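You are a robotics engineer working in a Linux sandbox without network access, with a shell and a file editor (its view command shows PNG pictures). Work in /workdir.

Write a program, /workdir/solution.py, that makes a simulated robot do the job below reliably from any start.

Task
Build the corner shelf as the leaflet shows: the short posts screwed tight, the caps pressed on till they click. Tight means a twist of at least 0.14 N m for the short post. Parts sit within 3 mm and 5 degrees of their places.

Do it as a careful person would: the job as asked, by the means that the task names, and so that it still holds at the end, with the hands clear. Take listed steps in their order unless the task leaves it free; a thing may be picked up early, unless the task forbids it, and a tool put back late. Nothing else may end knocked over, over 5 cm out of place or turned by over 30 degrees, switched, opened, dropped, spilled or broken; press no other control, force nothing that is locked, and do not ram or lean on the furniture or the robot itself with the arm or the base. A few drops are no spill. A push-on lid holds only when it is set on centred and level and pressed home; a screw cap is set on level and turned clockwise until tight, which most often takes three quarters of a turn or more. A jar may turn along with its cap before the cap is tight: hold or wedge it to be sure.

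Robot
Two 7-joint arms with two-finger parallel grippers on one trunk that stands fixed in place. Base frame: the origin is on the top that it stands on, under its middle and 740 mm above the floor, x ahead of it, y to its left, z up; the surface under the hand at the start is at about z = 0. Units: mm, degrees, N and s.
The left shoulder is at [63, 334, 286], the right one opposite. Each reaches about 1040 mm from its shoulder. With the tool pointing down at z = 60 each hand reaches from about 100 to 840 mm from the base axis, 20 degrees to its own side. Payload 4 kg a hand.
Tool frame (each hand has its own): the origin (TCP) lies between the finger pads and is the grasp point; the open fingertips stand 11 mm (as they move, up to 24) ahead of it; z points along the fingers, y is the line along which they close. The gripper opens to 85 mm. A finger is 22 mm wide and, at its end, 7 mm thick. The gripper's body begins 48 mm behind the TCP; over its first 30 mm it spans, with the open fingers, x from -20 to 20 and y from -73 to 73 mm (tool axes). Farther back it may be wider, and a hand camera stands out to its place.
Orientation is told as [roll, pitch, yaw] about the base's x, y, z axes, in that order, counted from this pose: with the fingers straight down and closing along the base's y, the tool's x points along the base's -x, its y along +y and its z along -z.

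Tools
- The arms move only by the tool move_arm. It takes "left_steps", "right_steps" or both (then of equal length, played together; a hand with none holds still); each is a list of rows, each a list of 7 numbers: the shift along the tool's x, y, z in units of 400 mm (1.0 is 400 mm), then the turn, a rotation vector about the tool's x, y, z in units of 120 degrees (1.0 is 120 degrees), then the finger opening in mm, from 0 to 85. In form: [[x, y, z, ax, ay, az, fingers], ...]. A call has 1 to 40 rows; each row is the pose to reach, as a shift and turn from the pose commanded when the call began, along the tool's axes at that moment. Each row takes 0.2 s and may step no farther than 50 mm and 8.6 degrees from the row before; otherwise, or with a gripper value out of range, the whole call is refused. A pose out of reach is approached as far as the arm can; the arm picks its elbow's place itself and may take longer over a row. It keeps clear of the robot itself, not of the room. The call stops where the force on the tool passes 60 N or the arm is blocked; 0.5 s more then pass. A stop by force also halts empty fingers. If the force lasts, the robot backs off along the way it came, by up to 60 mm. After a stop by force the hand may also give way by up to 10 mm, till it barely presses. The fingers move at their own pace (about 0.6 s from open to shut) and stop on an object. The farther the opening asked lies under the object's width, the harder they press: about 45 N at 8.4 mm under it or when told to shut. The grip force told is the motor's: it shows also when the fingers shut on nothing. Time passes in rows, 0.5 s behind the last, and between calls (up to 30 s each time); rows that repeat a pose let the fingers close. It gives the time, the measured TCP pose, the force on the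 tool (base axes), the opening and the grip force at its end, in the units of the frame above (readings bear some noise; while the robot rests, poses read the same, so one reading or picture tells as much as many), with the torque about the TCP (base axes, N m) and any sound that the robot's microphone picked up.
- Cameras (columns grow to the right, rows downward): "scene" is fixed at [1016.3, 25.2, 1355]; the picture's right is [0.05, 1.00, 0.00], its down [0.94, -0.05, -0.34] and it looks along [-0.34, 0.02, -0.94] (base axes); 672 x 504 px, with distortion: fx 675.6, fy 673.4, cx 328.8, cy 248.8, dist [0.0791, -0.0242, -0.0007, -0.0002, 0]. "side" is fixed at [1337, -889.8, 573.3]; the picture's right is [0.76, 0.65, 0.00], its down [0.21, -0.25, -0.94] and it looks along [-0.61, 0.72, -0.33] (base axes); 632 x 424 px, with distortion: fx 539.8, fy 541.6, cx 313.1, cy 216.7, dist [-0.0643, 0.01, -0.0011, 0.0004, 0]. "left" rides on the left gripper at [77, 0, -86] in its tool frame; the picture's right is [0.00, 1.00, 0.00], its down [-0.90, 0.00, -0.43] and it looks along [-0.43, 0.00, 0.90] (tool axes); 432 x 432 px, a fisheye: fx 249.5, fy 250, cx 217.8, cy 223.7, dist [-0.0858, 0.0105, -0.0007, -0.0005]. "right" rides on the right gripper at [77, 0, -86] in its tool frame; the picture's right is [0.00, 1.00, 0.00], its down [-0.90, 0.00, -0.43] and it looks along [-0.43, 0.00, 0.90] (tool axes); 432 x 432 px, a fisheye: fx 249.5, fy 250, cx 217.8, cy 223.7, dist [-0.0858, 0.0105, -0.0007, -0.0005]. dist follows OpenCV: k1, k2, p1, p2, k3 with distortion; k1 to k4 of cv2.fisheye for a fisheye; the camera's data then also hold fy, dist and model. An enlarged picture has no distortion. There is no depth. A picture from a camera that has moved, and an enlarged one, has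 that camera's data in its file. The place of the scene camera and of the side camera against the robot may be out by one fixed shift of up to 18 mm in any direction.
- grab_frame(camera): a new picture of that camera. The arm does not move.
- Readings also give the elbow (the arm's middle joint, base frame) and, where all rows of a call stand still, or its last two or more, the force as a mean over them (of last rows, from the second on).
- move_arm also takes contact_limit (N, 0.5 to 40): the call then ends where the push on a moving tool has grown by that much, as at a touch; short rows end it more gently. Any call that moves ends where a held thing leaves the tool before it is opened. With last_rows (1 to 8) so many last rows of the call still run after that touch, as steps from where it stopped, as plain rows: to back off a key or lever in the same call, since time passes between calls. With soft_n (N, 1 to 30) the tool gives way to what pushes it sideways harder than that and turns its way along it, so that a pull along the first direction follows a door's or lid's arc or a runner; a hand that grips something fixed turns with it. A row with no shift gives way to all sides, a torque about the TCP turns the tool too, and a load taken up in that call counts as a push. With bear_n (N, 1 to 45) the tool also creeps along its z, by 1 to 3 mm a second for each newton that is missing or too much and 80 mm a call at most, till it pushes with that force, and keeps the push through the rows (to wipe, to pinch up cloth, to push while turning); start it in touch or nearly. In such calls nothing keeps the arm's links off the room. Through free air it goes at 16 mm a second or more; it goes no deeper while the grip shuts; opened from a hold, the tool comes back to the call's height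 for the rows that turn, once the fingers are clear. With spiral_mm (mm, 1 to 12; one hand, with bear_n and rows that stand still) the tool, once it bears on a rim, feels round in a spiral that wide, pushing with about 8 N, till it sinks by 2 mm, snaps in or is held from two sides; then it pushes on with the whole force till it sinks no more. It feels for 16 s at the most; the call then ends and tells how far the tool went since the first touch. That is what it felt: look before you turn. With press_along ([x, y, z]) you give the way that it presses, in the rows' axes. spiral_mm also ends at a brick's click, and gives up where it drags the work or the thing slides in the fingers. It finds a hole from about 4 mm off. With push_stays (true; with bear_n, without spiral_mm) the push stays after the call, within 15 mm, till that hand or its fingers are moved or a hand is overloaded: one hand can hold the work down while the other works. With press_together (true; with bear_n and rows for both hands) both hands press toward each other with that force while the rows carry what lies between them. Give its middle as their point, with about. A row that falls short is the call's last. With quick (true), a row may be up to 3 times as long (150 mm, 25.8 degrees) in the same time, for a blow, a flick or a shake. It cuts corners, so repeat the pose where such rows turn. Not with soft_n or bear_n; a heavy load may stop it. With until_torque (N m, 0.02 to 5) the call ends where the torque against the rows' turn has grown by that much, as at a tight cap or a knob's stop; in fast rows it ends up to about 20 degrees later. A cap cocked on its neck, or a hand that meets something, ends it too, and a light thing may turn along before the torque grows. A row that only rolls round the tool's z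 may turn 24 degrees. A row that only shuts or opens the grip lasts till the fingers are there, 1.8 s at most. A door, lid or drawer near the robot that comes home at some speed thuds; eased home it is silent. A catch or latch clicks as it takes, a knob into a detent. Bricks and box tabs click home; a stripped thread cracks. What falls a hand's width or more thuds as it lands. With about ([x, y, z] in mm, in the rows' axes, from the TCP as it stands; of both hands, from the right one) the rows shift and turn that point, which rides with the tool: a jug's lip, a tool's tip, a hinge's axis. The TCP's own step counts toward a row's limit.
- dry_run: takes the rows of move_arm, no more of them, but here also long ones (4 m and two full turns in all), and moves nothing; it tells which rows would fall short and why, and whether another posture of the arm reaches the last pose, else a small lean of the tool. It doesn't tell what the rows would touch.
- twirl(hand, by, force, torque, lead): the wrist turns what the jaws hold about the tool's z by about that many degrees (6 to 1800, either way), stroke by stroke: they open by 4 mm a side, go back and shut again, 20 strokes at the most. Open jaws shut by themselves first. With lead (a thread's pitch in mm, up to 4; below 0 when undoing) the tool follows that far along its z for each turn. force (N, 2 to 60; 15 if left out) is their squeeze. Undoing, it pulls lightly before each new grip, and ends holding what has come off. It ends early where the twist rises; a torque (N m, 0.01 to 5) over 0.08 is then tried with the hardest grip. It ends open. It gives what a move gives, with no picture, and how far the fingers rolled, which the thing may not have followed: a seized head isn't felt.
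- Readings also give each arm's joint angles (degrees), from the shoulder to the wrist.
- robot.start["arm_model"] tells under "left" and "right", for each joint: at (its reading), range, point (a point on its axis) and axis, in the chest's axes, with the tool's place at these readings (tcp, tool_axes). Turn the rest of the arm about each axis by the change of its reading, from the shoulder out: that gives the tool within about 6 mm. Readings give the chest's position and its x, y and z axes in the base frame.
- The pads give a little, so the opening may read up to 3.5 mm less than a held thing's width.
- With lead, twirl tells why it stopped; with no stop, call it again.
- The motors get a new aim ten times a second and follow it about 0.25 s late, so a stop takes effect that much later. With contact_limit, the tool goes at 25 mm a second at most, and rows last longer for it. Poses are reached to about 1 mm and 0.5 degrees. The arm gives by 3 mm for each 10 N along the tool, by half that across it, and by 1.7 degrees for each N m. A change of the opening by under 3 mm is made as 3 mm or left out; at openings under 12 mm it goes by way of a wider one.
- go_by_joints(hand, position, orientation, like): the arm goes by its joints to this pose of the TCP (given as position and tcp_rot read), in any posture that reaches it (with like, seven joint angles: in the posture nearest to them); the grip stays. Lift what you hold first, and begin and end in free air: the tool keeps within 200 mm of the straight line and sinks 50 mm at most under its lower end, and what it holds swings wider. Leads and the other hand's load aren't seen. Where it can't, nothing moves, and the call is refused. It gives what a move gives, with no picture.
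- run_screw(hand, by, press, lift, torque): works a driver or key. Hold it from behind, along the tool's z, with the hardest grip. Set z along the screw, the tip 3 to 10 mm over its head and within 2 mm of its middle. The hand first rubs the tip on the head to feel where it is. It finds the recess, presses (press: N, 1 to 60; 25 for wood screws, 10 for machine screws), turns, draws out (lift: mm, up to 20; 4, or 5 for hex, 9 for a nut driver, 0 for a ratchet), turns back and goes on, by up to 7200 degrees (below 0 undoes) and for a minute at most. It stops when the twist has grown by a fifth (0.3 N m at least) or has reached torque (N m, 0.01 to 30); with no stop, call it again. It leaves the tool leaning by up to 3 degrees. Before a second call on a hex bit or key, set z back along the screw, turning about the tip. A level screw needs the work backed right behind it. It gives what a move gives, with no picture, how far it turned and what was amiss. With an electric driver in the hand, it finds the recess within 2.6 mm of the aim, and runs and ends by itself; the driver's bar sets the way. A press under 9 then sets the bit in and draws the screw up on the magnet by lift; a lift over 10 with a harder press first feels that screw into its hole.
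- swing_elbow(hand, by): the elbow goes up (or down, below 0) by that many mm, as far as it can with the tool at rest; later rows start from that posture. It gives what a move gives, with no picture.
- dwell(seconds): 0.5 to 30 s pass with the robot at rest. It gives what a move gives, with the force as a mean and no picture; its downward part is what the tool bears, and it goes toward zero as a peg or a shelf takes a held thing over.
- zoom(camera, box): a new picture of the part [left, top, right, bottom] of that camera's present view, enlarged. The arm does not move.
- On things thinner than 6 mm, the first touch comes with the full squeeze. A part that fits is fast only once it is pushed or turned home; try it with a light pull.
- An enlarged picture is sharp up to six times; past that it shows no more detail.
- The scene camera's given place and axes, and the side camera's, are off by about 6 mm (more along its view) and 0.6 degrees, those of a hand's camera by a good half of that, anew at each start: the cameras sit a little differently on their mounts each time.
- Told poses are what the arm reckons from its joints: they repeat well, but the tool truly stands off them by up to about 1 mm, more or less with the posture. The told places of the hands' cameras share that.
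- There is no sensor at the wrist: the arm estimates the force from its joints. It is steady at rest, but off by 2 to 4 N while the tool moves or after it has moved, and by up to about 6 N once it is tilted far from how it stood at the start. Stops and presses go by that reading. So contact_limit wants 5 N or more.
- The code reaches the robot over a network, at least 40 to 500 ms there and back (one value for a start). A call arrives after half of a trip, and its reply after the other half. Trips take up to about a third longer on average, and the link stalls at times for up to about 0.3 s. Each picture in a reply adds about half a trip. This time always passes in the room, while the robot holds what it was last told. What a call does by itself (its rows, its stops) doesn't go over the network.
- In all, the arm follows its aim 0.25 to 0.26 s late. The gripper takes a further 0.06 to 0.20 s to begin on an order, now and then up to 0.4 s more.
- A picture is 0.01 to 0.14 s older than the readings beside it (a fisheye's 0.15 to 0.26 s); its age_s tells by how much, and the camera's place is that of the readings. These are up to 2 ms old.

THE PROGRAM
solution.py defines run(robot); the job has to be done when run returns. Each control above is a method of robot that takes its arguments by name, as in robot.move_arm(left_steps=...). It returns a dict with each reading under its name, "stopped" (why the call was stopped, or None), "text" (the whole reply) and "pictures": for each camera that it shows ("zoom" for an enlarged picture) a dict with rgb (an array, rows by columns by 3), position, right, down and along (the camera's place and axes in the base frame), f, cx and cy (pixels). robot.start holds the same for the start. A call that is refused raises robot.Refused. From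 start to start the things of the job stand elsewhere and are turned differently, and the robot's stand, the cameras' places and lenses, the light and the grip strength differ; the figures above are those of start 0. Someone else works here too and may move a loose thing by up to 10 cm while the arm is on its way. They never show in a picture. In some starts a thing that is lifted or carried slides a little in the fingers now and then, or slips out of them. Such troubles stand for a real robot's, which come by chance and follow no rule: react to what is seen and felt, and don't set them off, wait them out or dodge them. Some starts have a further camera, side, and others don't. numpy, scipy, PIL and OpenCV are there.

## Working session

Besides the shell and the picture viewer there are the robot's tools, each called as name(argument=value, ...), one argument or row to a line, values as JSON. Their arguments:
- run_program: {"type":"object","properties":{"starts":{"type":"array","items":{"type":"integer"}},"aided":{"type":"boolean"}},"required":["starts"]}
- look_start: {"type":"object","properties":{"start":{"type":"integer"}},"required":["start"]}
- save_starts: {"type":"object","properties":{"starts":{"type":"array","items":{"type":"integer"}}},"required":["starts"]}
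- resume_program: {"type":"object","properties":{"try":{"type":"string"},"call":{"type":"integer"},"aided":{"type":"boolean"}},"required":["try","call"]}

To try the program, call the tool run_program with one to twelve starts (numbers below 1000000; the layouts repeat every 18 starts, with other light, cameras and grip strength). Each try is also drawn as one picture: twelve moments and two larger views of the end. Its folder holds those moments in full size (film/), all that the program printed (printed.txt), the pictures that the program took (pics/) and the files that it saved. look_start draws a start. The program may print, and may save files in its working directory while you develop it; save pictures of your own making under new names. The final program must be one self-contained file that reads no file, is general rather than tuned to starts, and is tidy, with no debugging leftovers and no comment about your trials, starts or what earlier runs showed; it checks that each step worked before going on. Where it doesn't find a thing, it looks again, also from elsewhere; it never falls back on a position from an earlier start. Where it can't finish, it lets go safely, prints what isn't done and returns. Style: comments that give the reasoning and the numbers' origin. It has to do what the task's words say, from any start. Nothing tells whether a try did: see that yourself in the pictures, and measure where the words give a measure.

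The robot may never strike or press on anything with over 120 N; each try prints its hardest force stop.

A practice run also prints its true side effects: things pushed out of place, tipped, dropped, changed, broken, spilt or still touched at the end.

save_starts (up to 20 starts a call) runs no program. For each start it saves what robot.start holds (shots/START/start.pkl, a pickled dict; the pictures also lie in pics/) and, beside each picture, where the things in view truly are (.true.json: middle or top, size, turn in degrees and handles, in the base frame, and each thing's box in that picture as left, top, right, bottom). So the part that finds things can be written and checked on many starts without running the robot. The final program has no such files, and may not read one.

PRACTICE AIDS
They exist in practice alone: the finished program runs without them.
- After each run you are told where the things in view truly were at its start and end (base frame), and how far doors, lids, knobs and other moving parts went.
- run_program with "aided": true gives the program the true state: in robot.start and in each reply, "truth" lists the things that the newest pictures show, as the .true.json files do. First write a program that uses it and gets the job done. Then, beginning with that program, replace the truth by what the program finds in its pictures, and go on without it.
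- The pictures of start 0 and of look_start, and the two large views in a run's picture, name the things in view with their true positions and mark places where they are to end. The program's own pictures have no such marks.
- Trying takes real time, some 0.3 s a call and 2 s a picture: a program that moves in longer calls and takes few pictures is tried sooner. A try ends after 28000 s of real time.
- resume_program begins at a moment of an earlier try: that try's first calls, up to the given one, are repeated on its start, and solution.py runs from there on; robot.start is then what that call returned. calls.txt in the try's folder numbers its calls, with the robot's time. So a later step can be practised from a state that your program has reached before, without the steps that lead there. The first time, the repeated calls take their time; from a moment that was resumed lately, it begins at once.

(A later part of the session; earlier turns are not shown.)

```bash
cd /workdir && wc -l dev/[b-h]_*.py dev/z_debug.py && cat res.sh build.sh && cat dev/g_job.py
```

```text
   327 dev/b_motion.py
   181 dev/c_shapes.py
   254 dev/d_vision.py
   295 dev/e_room.py
   170 dev/f_eyes.py
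   450 dev/g_job.py
   308 dev/h_build.py
   170 dev/z_debug.py
  2155 total
#!/bin/bash
# res.sh RUN TAG : build to resume from that state ; res.sh alone builds a fresh run
cd /workdir
if [ -n "$1" ]; then d=$(ls -d /workdir/runs/$1); sed -i "s#^RESUME=.*#RESUME='$d/state_$2.pkl'#" dev/z_debug.py; grep "STATE $2 " $d/log.txt; else sed -i "s#^RESUME=.*#RESUME=None#" dev/z_debug.py; fi
./build.sh g_job.py h_build.py z_debug.py
#!/bin/bash
cd /workdir/dev; cat b_motion.py c_shapes.py d_vision.py d2_spot.py e_room.py f_eyes.py "$@" > ../solution.py; python3 -m pyflakes ../solution.py 2>/dev/null | head; python3 -c "import ast;ast.parse(open('/workdir/solution.py').read())"


# ---------------------------------------------------------------------------------------------
# Finding the kit and handling its parts.
# ---------------------------------------------------------------------------------------------

KIT = {SHORT: 3, LONG: 3, CAP: 3, HOLED: 2}


def mat_shades(base, views):
    """How the board's mat looks in these pictures: the coolest third of what shows of the board."""
    grid = np.stack(np.meshgrid(*(np.arange(a + 10, b - 10, 5) for a, b in BOARD.T), [BOARD_TOP]), -1)
    colours = np.vstack([view.sample(view.project(base(grid[:, :, 0]))).reshape(-1, 4) for view in views])
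    found = shades(colours[colours[:, 3] > 0.999])
    return np.median(found[found[:, 1] <= np.percentile(found[:, 1], 33)], axis=0)


def sight_bottom(view, centre, half):
    """The bottom tier's pose from one picture, if it lies level within `half` of `centre`."""
    rough = spot(view, HOLED, centre, half, 3, 1)[0][1]
    return fit_tier(BOTTOM, rough, [view], (20, 20, 0.1, 0.1, 0.1, 5), 8)


def overlap(a, b):
    """Whether the core of round part a lies in b, so that not both can be real."""
    core = a.kind.middle + (a.kind.skin - a.kind.middle) * (0.5, 0.5, 0.8)
    return b.kind.distance(b.pose.inv()(a.pose(core))).min() < -1.5 or norm(a.middle - b.middle) < 15


def level_way(a, b):
    """How far apart two parts lie, seen from above."""
    return norm((a.middle - b.middle)[:2])


def centred(kind, carried):
    """A round part's pose in the tool frame, once the pads have brought its axis between them."""
    R = swing(carried.axis, carried.axis * (1, 0, 1)) @ carried.R
    return Pose(carried(kind.middle) * (1, 0, 1), R) @ Pose(-kind.middle)


class Bench:
    """Both hands and the cameras, and the record of the room that they keep up."""

    def __init__(self, robot):
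        self.robot, self.room = robot, None
        self.hands = [Hand(robot, name) for name in ("right", "left")]
        pictures = robot.start["pictures"]
        for hand in self.hands:
            hand.camera = Camera(pictures[hand.name], hand.pose.inv() @ camera_pose(pictures[hand.name]))
        self.scene = Camera(pictures["scene"], camera_pose(pictures["scene"]))
        self.busy = self.hands[0]

    def park(self, hand):
        if norm(hand.aim.p - hand.home.p) > 5:
            travel(self.room, hand, hand.home)

    def use(self, hand):
        """Only one arm is over the work at a time."""
        for other in self.hands:
            if other is not hand:
                self.park(other)
        self.busy = hand
        return hand

    def nearest(self, point):
        return self.use(self.hands[int(point[1] > 0)])

    def overview(self, points):
        picture = self.robot.zoom(camera="scene", box=self.scene.box(Pose(), points))["pictures"]["zoom"]
        return View(picture, self.scene, Pose())

    def first_looks(self):
        """Pictures of the top in front of the robot: the scene camera's, and if need be each hand's."""
        area = corners((250, -280, 0), (700, 280, 0))
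        yield self.overview(area)
        for hand in self.hands:
            travel(None, self.use(hand), camera_at(hand, vec(450, 0, 430), 90 * hand.side))
            yield snap(hand, area)[0]

    def set_up(self):
        """Finds the bottom tier, which lies in front of the robot between the other two,
        and calibrates all three cameras on it."""
        for hand in self.hands:
            hand.move(hand.aim + Z * max(390 - hand.aim.p[2], 0))
            hand.jump(hand.home)
        for view in self.first_looks():
            rough = sight_bottom(view, vec(470, 0, -TABLE_TOP), 150)
            bases = list(itertools.takewhile(bool, (self.calibrate(hand, rough) for hand in self.hands)))
            if len(bases) == 2:
                break
        else:
            raise Mishap("the bottom tier is not to be seen")
        base = bases[0].towards(bases[1], 0.5)
        self.scene.mat = mat_shades(base, [self.overview(base(corners((*BOARD[0], 0), (*BOARD[1], 0))))])
        view = self.overview(base(corners((-40, -40, 0), (210, 210, 0))))
        # The scene camera's told place may be out by 18 mm: that shift is taken out first, then the small rest.
        seen = sight_bottom(view, base(BOTTOM.middle * (1, 1, 0)), 60)
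        self.scene.told = self.scene.told + (base.p - seen.p)
        fit(BOTTOM, base, [view], np.full(6, 0.01), camera=self.scene)
        self.room = Room(Part(BOTTOM, base))

    def calibrate(self, hand, rough):
        """Six pictures from all round tell the tier's place apart from the camera's mounting error. The tier's height
        is known from the top that it stands on, which fixes the scale. Gives its pose, or None if it is not there."""
        middle, views = rough(vec(75, 75, 0)), []
        frame = rough(np.vstack([ring(195, 0, 8, span=90), corners((-20, -20, 0), (0, 190, 30))]))
        for side, lean, offset in ((-90, 0, (-60, -70, 270)), (-90, 0, (90, -30, 240)), (0, 0, (70, -60, 270)),
                                   (90, 0, (90, 40, 240)), (90, 0, (-60, 70, 270)),
                                   (70 * hand.side, 25, (70, 170 * hand.side, 220))):
            travel(None, self.use(hand), hand.drawn_in(camera_at(hand, middle + offset, side, lean)))
            views += snap(hand, frame)
        self.park(hand)
        hand.camera.error = np.zeros(6)
        pose = sight_bottom(views[1], vec(*middle[:2], -TABLE_TOP), 60)
        pose = fit_tier(BOTTOM, pose, views, (20, 20, 0.3, 0.2, 0.2, 5), 7, (10, 8, 6, 4, 3, 2, 1.5, 1, 1), hand.camera)
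        hand.camera.mat = mat_shades(pose, views)
        # It shows studs where the other two show holes.
        return pose if support(BOTTOM, pose, views) > max(0.45, support(HOLED, pose, views)) else None

    def missing(self, kind):
        return max(KIT[kind] - sum(part.kind is kind for part in self.room.parts), 0)

    def tiles(self):
        """The board and the table round it, in four enlarged pictures of the scene camera."""
        for hand in self.hands:
            self.park(hand)
        middles = self.room.jig([(165, y, BOARD_TOP) for y in (-305, -55, 195, 445)])
        return [(middle, self.overview(middle + corners((-260, -190, 0), (260, 190, 0)))) for middle in middles]

    def survey_tiers(self):
        """Finds the loose tiers anew. One that the scene camera misses may have come down on the shelf."""
        room, tiles = self.room, self.tiles()
        before, built = room.loose(HOLED), [part for part in room.parts if part.built]
        room.parts = [part for part in room.parts if part not in before]
        hints = []
        for middle, view in tiles:
            found = spot(view.without(built), HOLED, middle + vec(-60, 0, 25), 150, 4, 2)
            hints += [(score, Part(HOLED, fit(HOLED, pose, [view], (10, 10, 3, 1, 1, 5)))) for score, pose in found]
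        hints.sort(key=lambda hint: -hint[0])

        def fresh(part):
            return self.missing(HOLED) and all(level_way(part, other) > 80 for other in room.loose(HOLED))

        for score, part in hints:
            if score > 0.6 and fresh(part):
                room.parts.append(part)
        if self.missing(HOLED):
            top = max(part.pose(part.kind.skin)[:, 2].max() for part in built)
            self.inspect_tier(vec(*room.base.middle[:2], top), top - vec(0, 25, 50, 80))
        for _, part in hints[:5]:
            if fresh(part):
                self.inspect_tier(part.middle, room.board + vec(0, 25, 50, 80))

    def inspect_tier(self, centre, heights):
        room = self.room
        views = look(room, self.nearest(centre), centre, 145, room.parts, [dome(centre, 145)])
        merit, part = tier_reading(room, views, centre, heights)
        if merit > 0.45:
            room.parts.append(part)
            return part
        return None

    def hints(self):
        """Where the scene camera makes out loose round parts: (score, part), the clearest first."""
        room, found = self.room, []
        for middle, view in self.tiles():
            view = view.without([part for part in room.parts if part.built or part.kind is HOLED])
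            for kind, x in itertools.product(PEGS, (-125, 125)):
                found += [(score, Part(kind, pose))
                          for score, pose in spot(view, kind, middle + X * x, 126, 2, 8, rivals=False)]
        return sorted((hint for hint in found if not room.printed(hint[1])), key=lambda hint: -hint[0])

    def survey(self, wanted):
        """Brings the record of loose round parts up to date.
        The scene camera tells where to look, the close-ups what is there."""
        room, hints, looked = self.room, self.hints(), []
        likely = [hint for score, hint in hints if score > 0.45]

        def follow(point, half=45.0):
            if all(norm(point - place) > 0.6 * half for place in looked):
                looked.append(point)
                with contextlib.suppress(OutOfSight):
                    self.inspect(point, half)

        def vacant(hint):
            return not any(overlap(hint, part) for part in room.parts)

        doubtful = [part for kind in PEGS for part in room.loose(kind)
                    if not any(hint.kind is kind and level_way(hint, part) < 12 for hint in likely)]
        # Upright long posts are in the hands' way, so they count as there until they have been looked for.
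        tall = [Part(LONG, room.jig @ Pose(pin)) for pin in LONG_PINS if self.missing(LONG)]
        upright = [hint for hint in likely if hint.kind is LONG and hint.tilt < 10]
        for hint in tall + upright[:len(room.loose(LONG)) + self.missing(LONG)]:
            if vacant(hint):
                room.parts.append(hint)
                doubtful.insert(0, hint)
        for part in doubtful:
            if part in room.parts:
                follow(room.floor(part.middle))
        for hint in likely:
            if self.missing(hint.kind) and vacant(hint):
                follow(vec(*hint.middle[:2], room.board))
        # What is still missing may have fallen onto a tier, or lie where the scene camera cannot make it out.
        tiers = [part for part in room.parts if part.built and isinstance(part.kind, Tier)]
        further = [(tier.middle, 75) for tier in [max(tiers, key=lambda tier: tier.middle[2])] + room.loose(HOLED)]
        faint = [hint for _, hint in hints if hint.kind is wanted and vacant(hint)]
        further += [(vec(*hint.middle[:2], room.board), 45) for hint in faint[:5]]
        grid = room.jig([(x, y, BOARD_TOP) for x in (-10, 115, 240) for y in range(-340, 560, 125)])
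        further += [(point, 66) for point in sorted(grid, key=lambda point: norm(point - room.base.middle))]
        for point, half in further:
            if wanted in PEGS and self.missing(wanted):
                follow(point, half)

    def inspect(self, centre, half):
        """Renews what is known of the loose round parts whose middles lie within `half` of a place."""
        room = self.room

        def there(part):
            off = part.middle - centre
            return part.kind in PEGS and not part.built and np.abs(off[:2]).max() < half and -25 < off[2] < HIGHEST

        before = [part for part in room.parts if there(part)]
        frame = np.vstack([dome(centre, half + 40)] + [frames(part)[0] for part in before])
        views = look(room, self.nearest(centre), centre, half + 40, before, [frame])
        unseen = [part for part in before if min(view.shows(part) for view in views) < 0.6]
        room.parts = [part for part in room.parts if part not in before]
        covers = [part for part in room.parts if part.middle[2] > centre[2] + 8 and (part.built or part.kind is HOLED)]
        views = [view.without(covers) for view in views]
        found = [entry for kind in PEGS for entry in readings(room, kind, views, centre, half + 6, before)]
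        for merit, part in sorted(found, key=lambda entry: -entry[0]):
            # Edges in the arm's shadow are faint, so less will do for a part that lies as it was last seen.
            # One too many has to be plain to see; then another must have gone from its recorded place.
            known = any(old.kind is part.kind and norm(old.middle - part.middle) < 5
                        and angle(old.pose.axis, part.pose.axis) < 10 for old in before)
            least = FAINTEST if known else 0.42 if self.missing(part.kind) else 0.62
            if merit > least and not any(overlap(part, other) for other in room.parts):
                room.rest(part, views[0].pose.p / 2 + views[1].pose.p / 2)
                room.parts.append(part)
        # What was not in full view cannot be ruled out.
        room.parts += [part for part in unseen if not any(overlap(part, other) for other in room.parts)]
        return [part for part in room.parts if there(part)]

    def confirm(self, hand, part, tool):
        """A last look from close by, since the part may have been moved while the arm was on its way."""
        kind, room = part.kind, self.room
        covers = [other for other in room.parts if other.middle[2] > part.middle[2] + 10
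                  and (other.kind is HOLED and not other.built or other.built and kind is BOTTOM)]
        views = [view.without(covers) for view in snap(hand, *frames(part))]
        if kind in PEGS:
            poses = [fit(kind, part.pose, views, (2, 2, 2, 1, 1, 1), (*wide, 2, 1.5, 1, 1)) for wide in ((), (5, 4, 3))]
        else:
            poses = [part.pose, fit_tier(kind, part.pose, views, (2, 2, 0.3, 0.2, 0.2, 1), 3)]
        merits = [support(kind, pose, views) for pose in poses]
        if max(merits) < 0.17:
            room.snags.append(tool)
            raise Mishap(f"a {kind.name} is no longer where it was")
        seen = Part(kind, poses[int(merits[1] > merits[0] + 0.05)])
        if kind in PEGS:
            # One picture does not tell the depth, so only a level shift across the line of sight counts.
            ray, shift = unit(part.middle - views[0].pose.p), seen.middle - part.middle
            seen.pose = part.pose + (shift - ray * (shift @ ray)) * (1, 1, 0)
        part.pose = seen.pose

    def approach(self, hand, part, tool, opening):
        """Brings the open jaws round a part."""
        hold = part.pose.inv() @ tool
        self.use(hand).grip(opening)
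        travel(self.room, hand, tool + tool.axis * -HOVER)
        self.confirm(hand, part, tool)
        tool = part.pose @ hold
        hand.settle(tool + tool.axis * -22)
        hand.move(hand.aim + tool.axis * 22, step=5, contact_limit=10)
        if norm(hand.pose.p - tool.p) > 3:
            self.room.snags.append(tool)
            raise Mishap(f"the fingers met something on their way to a {part.kind.name}")

    def make_room(self, part):
        """Frees a hemmed-in part: it is slid into the open, or else a neighbour or the tier over it is moved."""
        room, skin = self.room, part.pose(part.kind.skin)
        plan = plan_drag(room, self.hands, part) if part.kind is CAP or part.tilt > 45 else None
        if plan:
            return self.drag(part, *plan)
        for other in [other for kind in PEGS for other in room.loose(kind) if other is not part]:
            plan = other.kind.distance(other.pose.inv()(skin)).min() < 40 and self.choose(other)[0]
            if plan:
                self.take(plan)
                return self.set_down(plan)
        for tier in [tier for tier in room.loose(HOLED) if HOLED.distance(tier.pose.inv()(skin)).min() < 25]:
            # The rests bear a tier's centre of mass up to 38 mm from their middle, which lies 9 mm ahead of it.
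            rest = min(room.rests, key=lambda rest: norm(rest.p - tier.pose.p))
            spots = [rest @ Pose(9 * X + 28 * heading(way)) for way in range(0, 360, 30)]
            best = max([tier.pose] + [spot for spot in spots if room.gap(spot(HOLED.skin) + 3 * Z, [tier]) > 2],
                       key=lambda spot: HOLED.distance(spot.inv()(skin + 20 * Z)).mean())
            if norm(best.p - tier.pose.p) > 10:
                return self.set_down(self.take_tier(tier, best))
        raise Mishap(f"there is no room to grip a {part.kind.name}")

    def drag(self, part, hand, tool, shift):
        """Slides a part along under the fingertips, whose rubber grips better than the board."""
        self.use(hand).grip(STRADDLE)
        travel(self.room, hand, tool + Z * HOVER)
        self.confirm(hand, part, tool)
        hand.settle(tool + Z * 8)
        if hand.feel(Z * -14):
            hand.bear(6, line(hand.aim, hand.aim + shift, 3))
            part.pose = part.pose + shift
        hand.withdraw(Z * HOVER)

    def take(self, plan):
        """Grips a part as planned and lifts it."""
        room, hand, part = self.room, plan.hand, plan.part
        self.approach(hand, part, plan.pick, plan.pick_opening)
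        hand.grip(0)
        hand.plan, hand.carried = plan, hand.pose.inv() @ part.pose
        self.check_grip(hand)
        if part.kind in PEGS:
            hand.carried = centred(part.kind, hand.carried)
            cloud = np.vstack([part.pose(part.kind.skin), hand.pose(gripper_skin(round(hand.width)))])
            shift = room.way_out(part, cloud)
            if shift is not None and shift.any():
                hand.move(hand.aim + shift, step=5, contact_limit=15)
        plan.pick = hand.aim
        if not hand.withdraw(Z * 40):
            raise Mishap(f"a {part.kind.name} did not come up")
        self.check_grip(hand)

    def take_tier(self, tier, goal):
        room = self.room
        room.parts.remove(tier)
        tier = self.inspect_tier(tier.middle, tier.pose.p[2] + vec(0, -20))
        if tier is None:
            raise Mishap("a holed tier is no longer where it was")
        plan = plan_tier(room, self.hands, tier, goal)[1]
        if plan is None:
            raise Mishap("there is no room to grip a holed tier")
        self.take(plan)
        return plan

    def check_grip(self, hand):
        """The opening reads up to 3.5 mm under the width of what is held."""
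        if not -4 < hand.width - hand.held.kind.width < 2.5:
            raise Mishap(f"a {hand.held.kind.name} is not in the {hand.name} hand as it should be")

    def look_in_hand(self, hand):
        """Measures how the held part sits now: it can slide and turn between the pads, but no more.
        One camera tells its depth only to some 3 mm, so the pose in which it was gripped stands
        unless the picture clearly speaks against it."""
        kind, carried, doubt, steady = hand.held.kind, hand.carried, vec(4, 4, 4, 4, 4, 1), np.full(6, 0.3)
        if kind in PEGS:
            # Turned so that its own y is the tool's, which makes the doubts easy to state.
            carried, doubt = carried @ Pose(R=turn(Z * (bearing(carried.R[1]) - 90))), vec(4, 0.5, 4, 0.5, 4, 0.1)
            # An upright part that slides does so along its axis.
            steady[2] = 3 if angle((hand.pose @ carried).axis, Z) < 10 else 0.3
        pads = Pose(Z * (fingertip(kind.width) - 8))
        near = [(0, 0, 0), (-7, 0, 0), (7, 0, 0), (0, 7, 0), (0, -5, 0), (0, 0, -8), (0, 0, 8)]
        far = itertools.product((-10, 0, 10), (0, 10), range(-36, 37, 12))
        for margin, slides, least in ((12, near, 0.42), (30, far, 0.55)):
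            views = snap(hand, *frames(Part(kind, hand.pose @ carried), margin))
            self.check_grip(hand)
            if kind is LONG:
                # In the hand's shadow it takes on the colour of the wood below, so edges of any colour count.
                views[0].mat, least = None, least + 0.1
            tool = views[0].carrier
            starts = [tool @ pads.nudged(vec(x, 0, z, 0, lean, 0)) @ pads.inv() @ carried for x, z, lean in slides]
            poses = [fit(kind, tool @ carried, views, steady, (*reaches, 2, 1.5, 1, 1)) for reaches in ((), (6, 4, 3))]
            poses += [fit(kind, start, views, doubt, (5, 4, 3, 2, 1.5, 1, 1)) for start in starts]
            trusts = [0.22, 0.17] + [0] * len(starts)
            merits = [support(kind, pose, views) + trust for pose, trust in zip(poses, trusts)]
            if max(merits) > least:
                hand.carried = tool.inv() @ poses[int(np.argmax(merits))]
                return
        raise Mishap(f"a {kind.name} is not to be seen in the {hand.name} hand")

    def let_go(self, hand):
        plan, hand.plan = hand.plan, None
        plan.part.pose = hand.pose @ hand.carried
        hand.grip(plan.place_opening)
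        hand.withdraw(hand.aim.axis * -HOVER)

    def set_down(self, plan):
        """Sets the held part down, feeling for what it comes to rest on."""
        hand = plan.hand
        hand.plan = plan
        travel(self.room, hand, plan.place + Z * 30)
        clear = 8
        try:
            self.look_in_hand(hand)
        except Mishap:
            clear = 30
        hand.move(plan.aimed(plan.goal) + Z * clear, step=10)
        hand.feel(Z * -(clear + 4))
        self.let_go(hand)

    def awkwardness(self, part):
        """The handiest part is taken first, which may free the others; but before all one that lies on a tier."""
        room = self.room
        shift, cost = room.way_out(part), plan_transfer(room, self.hands, part, [(0, part.pose)])[0]
        on_tier = room.floor(part.middle)[2] > room.board
        return cost + (10 if shift is None else norm(shift) / 10) + part.tilt / 30 - 20 * on_tier

    def fetch(self, kind, goal):
        """Gets a round part of this kind into a hand, held so that it can go to its goal, and gives the plan."""
        room = self.room
        if not room.loose(kind):
            raise Mishap(f"no {kind.name} is to be seen")
        part = min(room.loose(kind), key=self.awkwardness)
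        for _ in range(5):
            near = [found for found in self.inspect(room.floor(part.middle), 25) if found.kind is kind]
            if not near:
                raise Mishap(f"a {kind.name} is no longer where it was")
            part = min(near, key=lambda found: norm(found.middle - part.middle))
            plan, final = self.choose(part, goal)
            if plan is None:
                self.make_room(part)
                continue
            self.take(plan)
            if final:
                return plan
            self.set_down(plan)
        raise Mishap(f"a {kind.name} does not stay as it is set down")

    def choose(self, part, goal=None):
        """The next move for a part: to its goal if it can be turned upright on the way, else upright
        onto the board, else flat onto the board so that it can be stood up from there."""
        room, kind = self.room, part.kind

        def upright():
            return [(0.1 * rank, placed(kind, spot + kind.middle)) for rank, spot in enumerate(room.free_places(part))]

        def flat():
            poses = [placed(kind, spot + Z * kind.radius, heading(way))
                     for spot in room.free_places(part) for way in range(90, 271, 45)]
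            costs = [(gripping(room, self.hands, part, pose, (-45,)), pose) for pose in poses]
            return [(cost, pose) for cost, pose in costs if cost < np.inf and norm(pose.p - part.pose.p) > 15]

        best = np.inf, None, False
        for handicap, goals in ((0, lambda: [(0, goal)] if goal else []), (6, upright), (7, flat)):
            if best[0] > handicap + 1:
                cost, plan = plan_transfer(room, self.hands, part, goals())
                if cost + handicap < best[0]:
                    best = cost + handicap, plan, handicap == 0
        return best[1:]


def frames(part, margin=9.0):
    """What to enlarge in order to measure a part: a round one as a whole, a tier by its three corners."""
    if isinstance(part.kind, Tier):
        return [part.pose(lathe([(0, 29 + margin), (LIP_TOP, 29 + margin)], seat)) for seat in SEATS]
    points = part.pose(part.kind.skin)
    return [np.vstack([points + step for step in margin * np.vstack([np.eye(3), -np.eye(3)])])]
```

```bash
cd /workdir && cat dev/b_motion.py
```

```text
"""Builds the corner shelf of the leaflet.

The order is the leaflet's: three short posts are screwed onto the studs of the bottom tier, which lies in
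its jig; then come a holed tier, three long posts, the other holed tier, and three caps pressed till they click.

Parts are found by fitting their outlines to enlarged pictures. The scene camera tells where to look, and the
hand cameras, calibrated on the bottom tier at the outset, measure. Each grip is chosen for how the part lies
and what is next to it; a part that lies badly is first stood up, or slid into the open. Parts are set on by
feel, and every step is checked in pictures. After a mishap the hands are freed, everything is looked at anew,
and the work goes on from what is seen.

Units are mm, degrees, N and N m. Poses are in the base frame unless said otherwise.
"""
import contextlib
import copy
import functools
import itertools

import cv2
import numpy as np
from scipy.spatial.transform import Rotation


# ---------------------------------------------------------------------------------------------
# Poses and the arms.
# ---------------------------------------------------------------------------------------------

X, Y, Z = np.eye(3)
DOWN = np.diag([-1.0, 1.0, -1.0])      # tool axes at roll = pitch = yaw = 0
WRIST, REACH = 310.0, 715.0            # from the arm's model: TCP to wrist centre, and shoulder to that at most


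def vec(*numbers):
    return np.array(numbers, float)


def unit(v):
    return v / np.linalg.norm(v, axis=-1, keepdims=True)


def norm(v):
    return float(np.linalg.norm(v))


def turn(rotvec_degrees):
    """Rotation matrix of a rotation vector given in degrees."""
    return cv2.Rodrigues(np.radians(np.asarray(rotvec_degrees, float)))[0]


def rotvec(R):
    return Rotation.from_matrix(R).as_rotvec(degrees=True)


def angle(a, b):
    return float(np.degrees(np.arccos(np.clip(unit(a) @ unit(b), -1, 1))))


def swing(a, b):
    """The smallest rotation that takes direction a to direction b."""
    axis = np.cross(a, b)
    if norm(axis) < 1e-9:
        axis = np.cross(a, X if abs(a[0]) < 0.9 else Y)
    return turn(unit(axis) * angle(a, b))


def heading(degrees):
    return vec(np.cos(np.radians(degrees)), np.sin(np.radians(degrees)), 0)


def bearing(v):
    return float(np.degrees(np.arctan2(v[1], v[0])))


def wrap(degrees):
    return (degrees + 180) % 360 - 180


def down(camera_side, lean=0.0):
    """Tool pointing down, its camera towards the given heading, leaning that way by `lean`."""
    return turn(Z * (camera_side + 180)) @ DOWN @ turn(-Y * lean)


class Pose:
    def __init__(self, p=(0, 0, 0), R=np.eye(3)):
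        self.p, self.R = np.array(p, float), np.array(R, float)

    def __matmul__(self, other):
        return Pose(self.p + self.R @ other.p, self.R @ other.R)

    def __call__(self, points):
        return np.asarray(points, float) @ self.R.T + self.p

    def __add__(self, shift):
        return Pose(self.p + shift, self.R)

    def inv(self):
        return Pose(-self.R.T @ self.p, self.R.T)

    def nudged(self, d):
        """Shifted by d[:3] (mm) and turned by d[3:] (degrees), both in its own axes."""
        return self @ Pose(d[:3], turn(d[3:]))

    def towards(self, other, share):
        return Pose(self.p + share * (other.p - self.p),
                    self.R @ turn(share * rotvec(self.R.T @ other.R)))

    @property
    def axis(self):
        return self.R[:, 2]


def levelled(pose, height):
    return Pose((*pose.p[:2], height), turn(Z * bearing(pose.R[:, 0])))


def eased(length):
    """Shares of a way that is `length` rows long, slow at both ends so that nothing held is jolted."""
    pace = np.ones(int(length) + 2 if length > 1 else 1)
    pace[[0, -1]] = 0.5
    return np.cumsum(pace) / pace.sum()


def line(a, b, step=40.0):
    """Rows from pose a to pose b; a row may step 50 mm and 8.6 degrees."""
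    return [a.towards(b, share) for share in eased(max(norm(b.p - a.p) / step, norm(rotvec(a.R.T @ b.R)) / 8))]


def glide(a, b, long_way):
    """Rows from a to b with the tool kept pointing downwards, turning the short or the long way round."""
    leans = [rotvec(swing(-Z, pose.axis)) for pose in (a, b)]
    first, last = (bearing(turn(-lean) @ pose.R[:, 0]) for lean, pose in zip(leans, (a, b)))
    spin = wrap(last - first) - long_way * np.copysign(360, wrap(last - first))
    length = max(norm(b.p - a.p) / 40, (abs(spin) + norm(leans[1] - leans[0])) / 8)
    return [Pose(a.p + share * (b.p - a.p), turn(leans[0] + share * (leans[1] - leans[0])) @ down(first + share * spin))
            for share in eased(length)]


class Chain:
    """Kinematics of one arm, from the model that the robot tells."""

    def __init__(self, model, chest):
        self.at = np.array(model["at"])
        self.low, self.high = np.array(model["range"]).T
        self.points = chest(model["point"])
        self.axes = unit(np.array(model["axis"]) @ chest.R.T)
        self.tool = chest @ Pose(model["tcp"], Rotation.from_matrix(np.array(model["tool_axes"]).T).as_matrix())

    def forward(self, q):
        T, points, axes = Pose(), [], []
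        for point, axis, change in zip(self.points, self.axes, q - self.at):
            points.append(T(point))
            axes.append(T.R @ axis)
            R = turn(axis * change)
            T = T @ Pose(point - R @ point, R)
        return T @ self.tool, np.array(points), np.array(axes)

    def solve(self, goal, q, free=(0, 1, 3, 4, 5, 6)):
        """Damped Newton steps on the free joints; None if they do not converge."""
        q, free = np.array(q, float), list(free)
        for _ in range(40):
            tool, points, axes = self.forward(q)
            miss = np.r_[(goal.p - tool.p) / 300, cv2.Rodrigues(goal.R @ tool.R.T)[0].ravel()]
            if norm(miss) < 2e-3:
                return q
            J = np.hstack([np.cross(axes, tool.p - points) / 300, axes]).T[:, free]
            step = J.T @ np.linalg.solve(J @ J.T + 1e-3 * np.eye(6), miss)
            q[free] += np.degrees(step * min(1, 0.6 / norm(step)))
        return None

    def margin(self, q):
        return float(np.minimum(q - self.low, self.high - q).min())

    def follows(self, poses, q):
        """Whether the joints stay in range along these poses without the elbow swinging out."""
        for pose in poses:
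            q = self.solve(pose, q)
            if q is None or self.margin(q) < 2:
                return False
        return True

    def postures(self, goal):
        """Elbow-up postures for a tool pose, the most upright elbow first."""
        wrist = goal.p - WRIST * goal.axis - self.points[0]
        for swivel in (0, 25, -25, 50, -50):
            q = vec(bearing(wrist) * np.sign(self.axes[0][2]), 35, swivel, 80, 0, 65, 0)
            tool, _, axes = self.forward(q)
            twist = rotvec(goal.R @ (swing(tool.axis, goal.axis) @ tool.R).T)
            q[6] = twist @ goal.axis * np.sign(axes[6] @ tool.axis)
            q = self.solve(goal, q)
            if q is not None:
                yield wrap(q)


class Hand:
    """One arm. It remembers the commanded pose, because rows count from that."""

    def __init__(self, robot, name):
        self.robot, self.name, self.reply = robot, name, robot.start
        self.side = 1 if name == "left" else -1
        chest = Pose(self.reply["chest position"], np.array(self.reply["chest axes"]).T)
        self.chain = Chain(self.reply["arm_model"][name], chest)
        self.aim, self.opening = self.pose, 85.0
        self.home = Pose((450, 450 * self.side, 390), down(0))     # out of the other arm's way and the scene camera's
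        self.camera = None
        self.plan, self.carried = None, None       # what it is carrying where, and that part's pose in the tool frame
        self.sounds = ""

    def reading(self, what):
        return np.array(self.reply[f"{self.name}_{what}"], float)

    @property
    def pose(self):
        return Pose(self.reading("position"),
                    Rotation.from_euler("xyz", self.reading("tcp_rot"), degrees=True).as_matrix() @ DOWN)

    @property
    def width(self):
        return float(self.reading("grip_width"))

    @property
    def held(self):
        return self.plan and self.plan.part

    @property
    def joints(self):
        return self.reading("joint angles")

    def wrist(self, pose):
        """From the shoulder to the wrist's centre."""
        return pose.p - WRIST * pose.axis - self.chain.points[1]

    def posture(self, pose):
        """Joint angles for a pose, clear of the limits, of a straight wrist and of the other arm."""
        wrist = self.wrist(pose)
        if norm(wrist) > REACH or wrist[1] * self.side < -500:
            return None
        return next((q for q in self.chain.postures(pose) if self.chain.margin(q) > 10 and q[5] > 15), None)

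    def drawn_in(self, pose):
        """The pose, moved level towards the shoulder if it is out of reach."""
        wrist = self.wrist(pose)
        spare = np.sqrt(max(REACH ** 2 - wrist[2] ** 2, 0)) / norm(wrist[:2])
        return pose + vec(*wrist[:2], 0) * min(spare - 1, 0)

    def rows(self, poses):
        rows, last = [], np.zeros(3)
        for step in (self.aim.inv() @ pose for pose in poses):
            # Past half a turn the rotation vector has to grow on instead of flipping over.
            plain = rotvec(step.R)
            last = plain if norm(plain - last) < 180 else plain * (1 - 360 / max(norm(plain), 1e-6))
            rows.append([float(v) for v in (*(step.p / 400), *(last / 120), self.opening)])
        return rows

    def reaches(self, poses):
        """Asks the robot whether it can follow the poses. A dry run takes 40 rows, but longer ones."""
        rows = self.rows(poses[::-(1 + len(poses) // 40)][::-1])
        with contextlib.suppress(self.robot.Refused):
            return "every row is in reach" in self.robot.dry_run(**{f"{self.name}_steps": rows})["text"]
        return False

    def play(self, poses, **options):
        """Runs rows through the poses; False if that ended early or elsewhere."""
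        while poses:
            # A call takes 40 rows, and a row's rotation vector must stay short of half a turn.
            count = len(list(itertools.takewhile(lambda pose: norm(rotvec(self.aim.R.T @ pose.R)) < 170, poses[:40])))
            self.reply = self.robot.move_arm(**{f"{self.name}_steps": self.rows(poses[:count])}, **options)
            self.sounds += str(self.reply.get("heard", ""))
            self.aim, poses = poses[count - 1], poses[count:]
            # Poses are reached to about 1 mm. More means that the robot's own aim has moved: by a stop or a press.
            miss = self.aim.inv() @ self.pose
            if self.reply["stopped"] or norm(miss.p) > 3.5 or norm(rotvec(miss.R)) > 2.5:
                self.aim = self.pose
                return False
        return True

    def move(self, *goals, step=40.0, **options):
        return self.play([pose for a, b in zip((self.aim, *goals), goals) for pose in line(a, b, step)], **options)

    def settle(self, goal):
        """Goes to a pose and makes up for the millimetre by which the arm falls short of its aim."""
        self.move(goal, step=10)
        for _ in range(2):
            miss = self.pose.inv() @ goal
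            if norm(miss.p) > 0.4:
                self.move(self.aim @ miss)

    def feel(self, shift):
        """Creeps along until the tool meets something, and tells whether it did. Under 5 N the estimate is noise,
        and it may jump by more as the arm sets off, so a touch in the first 3 mm has to come again."""
        start = self.aim
        free = self.move(start + shift, step=1.5, contact_limit=5)
        if not free and norm(self.pose.p - start.p) < 3:
            free = self.move(start + shift, step=1.5, contact_limit=8)
        return not free

    def bear(self, force, poses=None, **options):
        """Presses straight down, however the tool leans: along the poses, or else on the spot for a second."""
        self.play(poses or [self.aim] * 5, bear_n=force, press_along=(-self.aim.R[2]).tolist(), **options)

    def withdraw(self, shift):
        """Backs off; False if it was stopped. A press leaves the robot's aim up to 35 mm deeper than the tool,
        so this may take two goes."""
        goal = self.pose + shift
        if not self.move(goal, step=15) and not self.reply["stopped"]:
            self.move(goal, step=15)
        self.aim = self.pose
        return not self.reply["stopped"]

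    def twirl(self, by, torque):
        """Screws on; True once the twist has risen to the torque. The studs have a pitch of 1.25 mm."""
        self.reply = self.robot.twirl(hand=self.name, by=by, force=20, torque=torque, lead=1.25)
        self.aim, self.opening = self.pose, min(self.width, 85.0)
        return "torque asked" in (self.reply["stopped"] or "")

    def grip(self, opening):
        self.opening = min(float(opening), 85.0)
        self.play([self.aim])

    def rest(self, seconds=0.5):
        self.reply = self.robot.dwell(seconds=seconds)

    def jump(self, goal):
        """Goes by the joints, which also brings the elbow back up."""
        rpy, posture = Rotation.from_matrix(goal.R @ DOWN).as_euler("xyz", degrees=True), self.posture(goal)
        like = {} if posture is None else {"like": posture.tolist()}
        self.reply = self.robot.go_by_joints(hand=self.name, position=goal.p.tolist(), orientation=rpy.tolist(), **like)
        self.aim = self.pose if self.reply["stopped"] else goal
```

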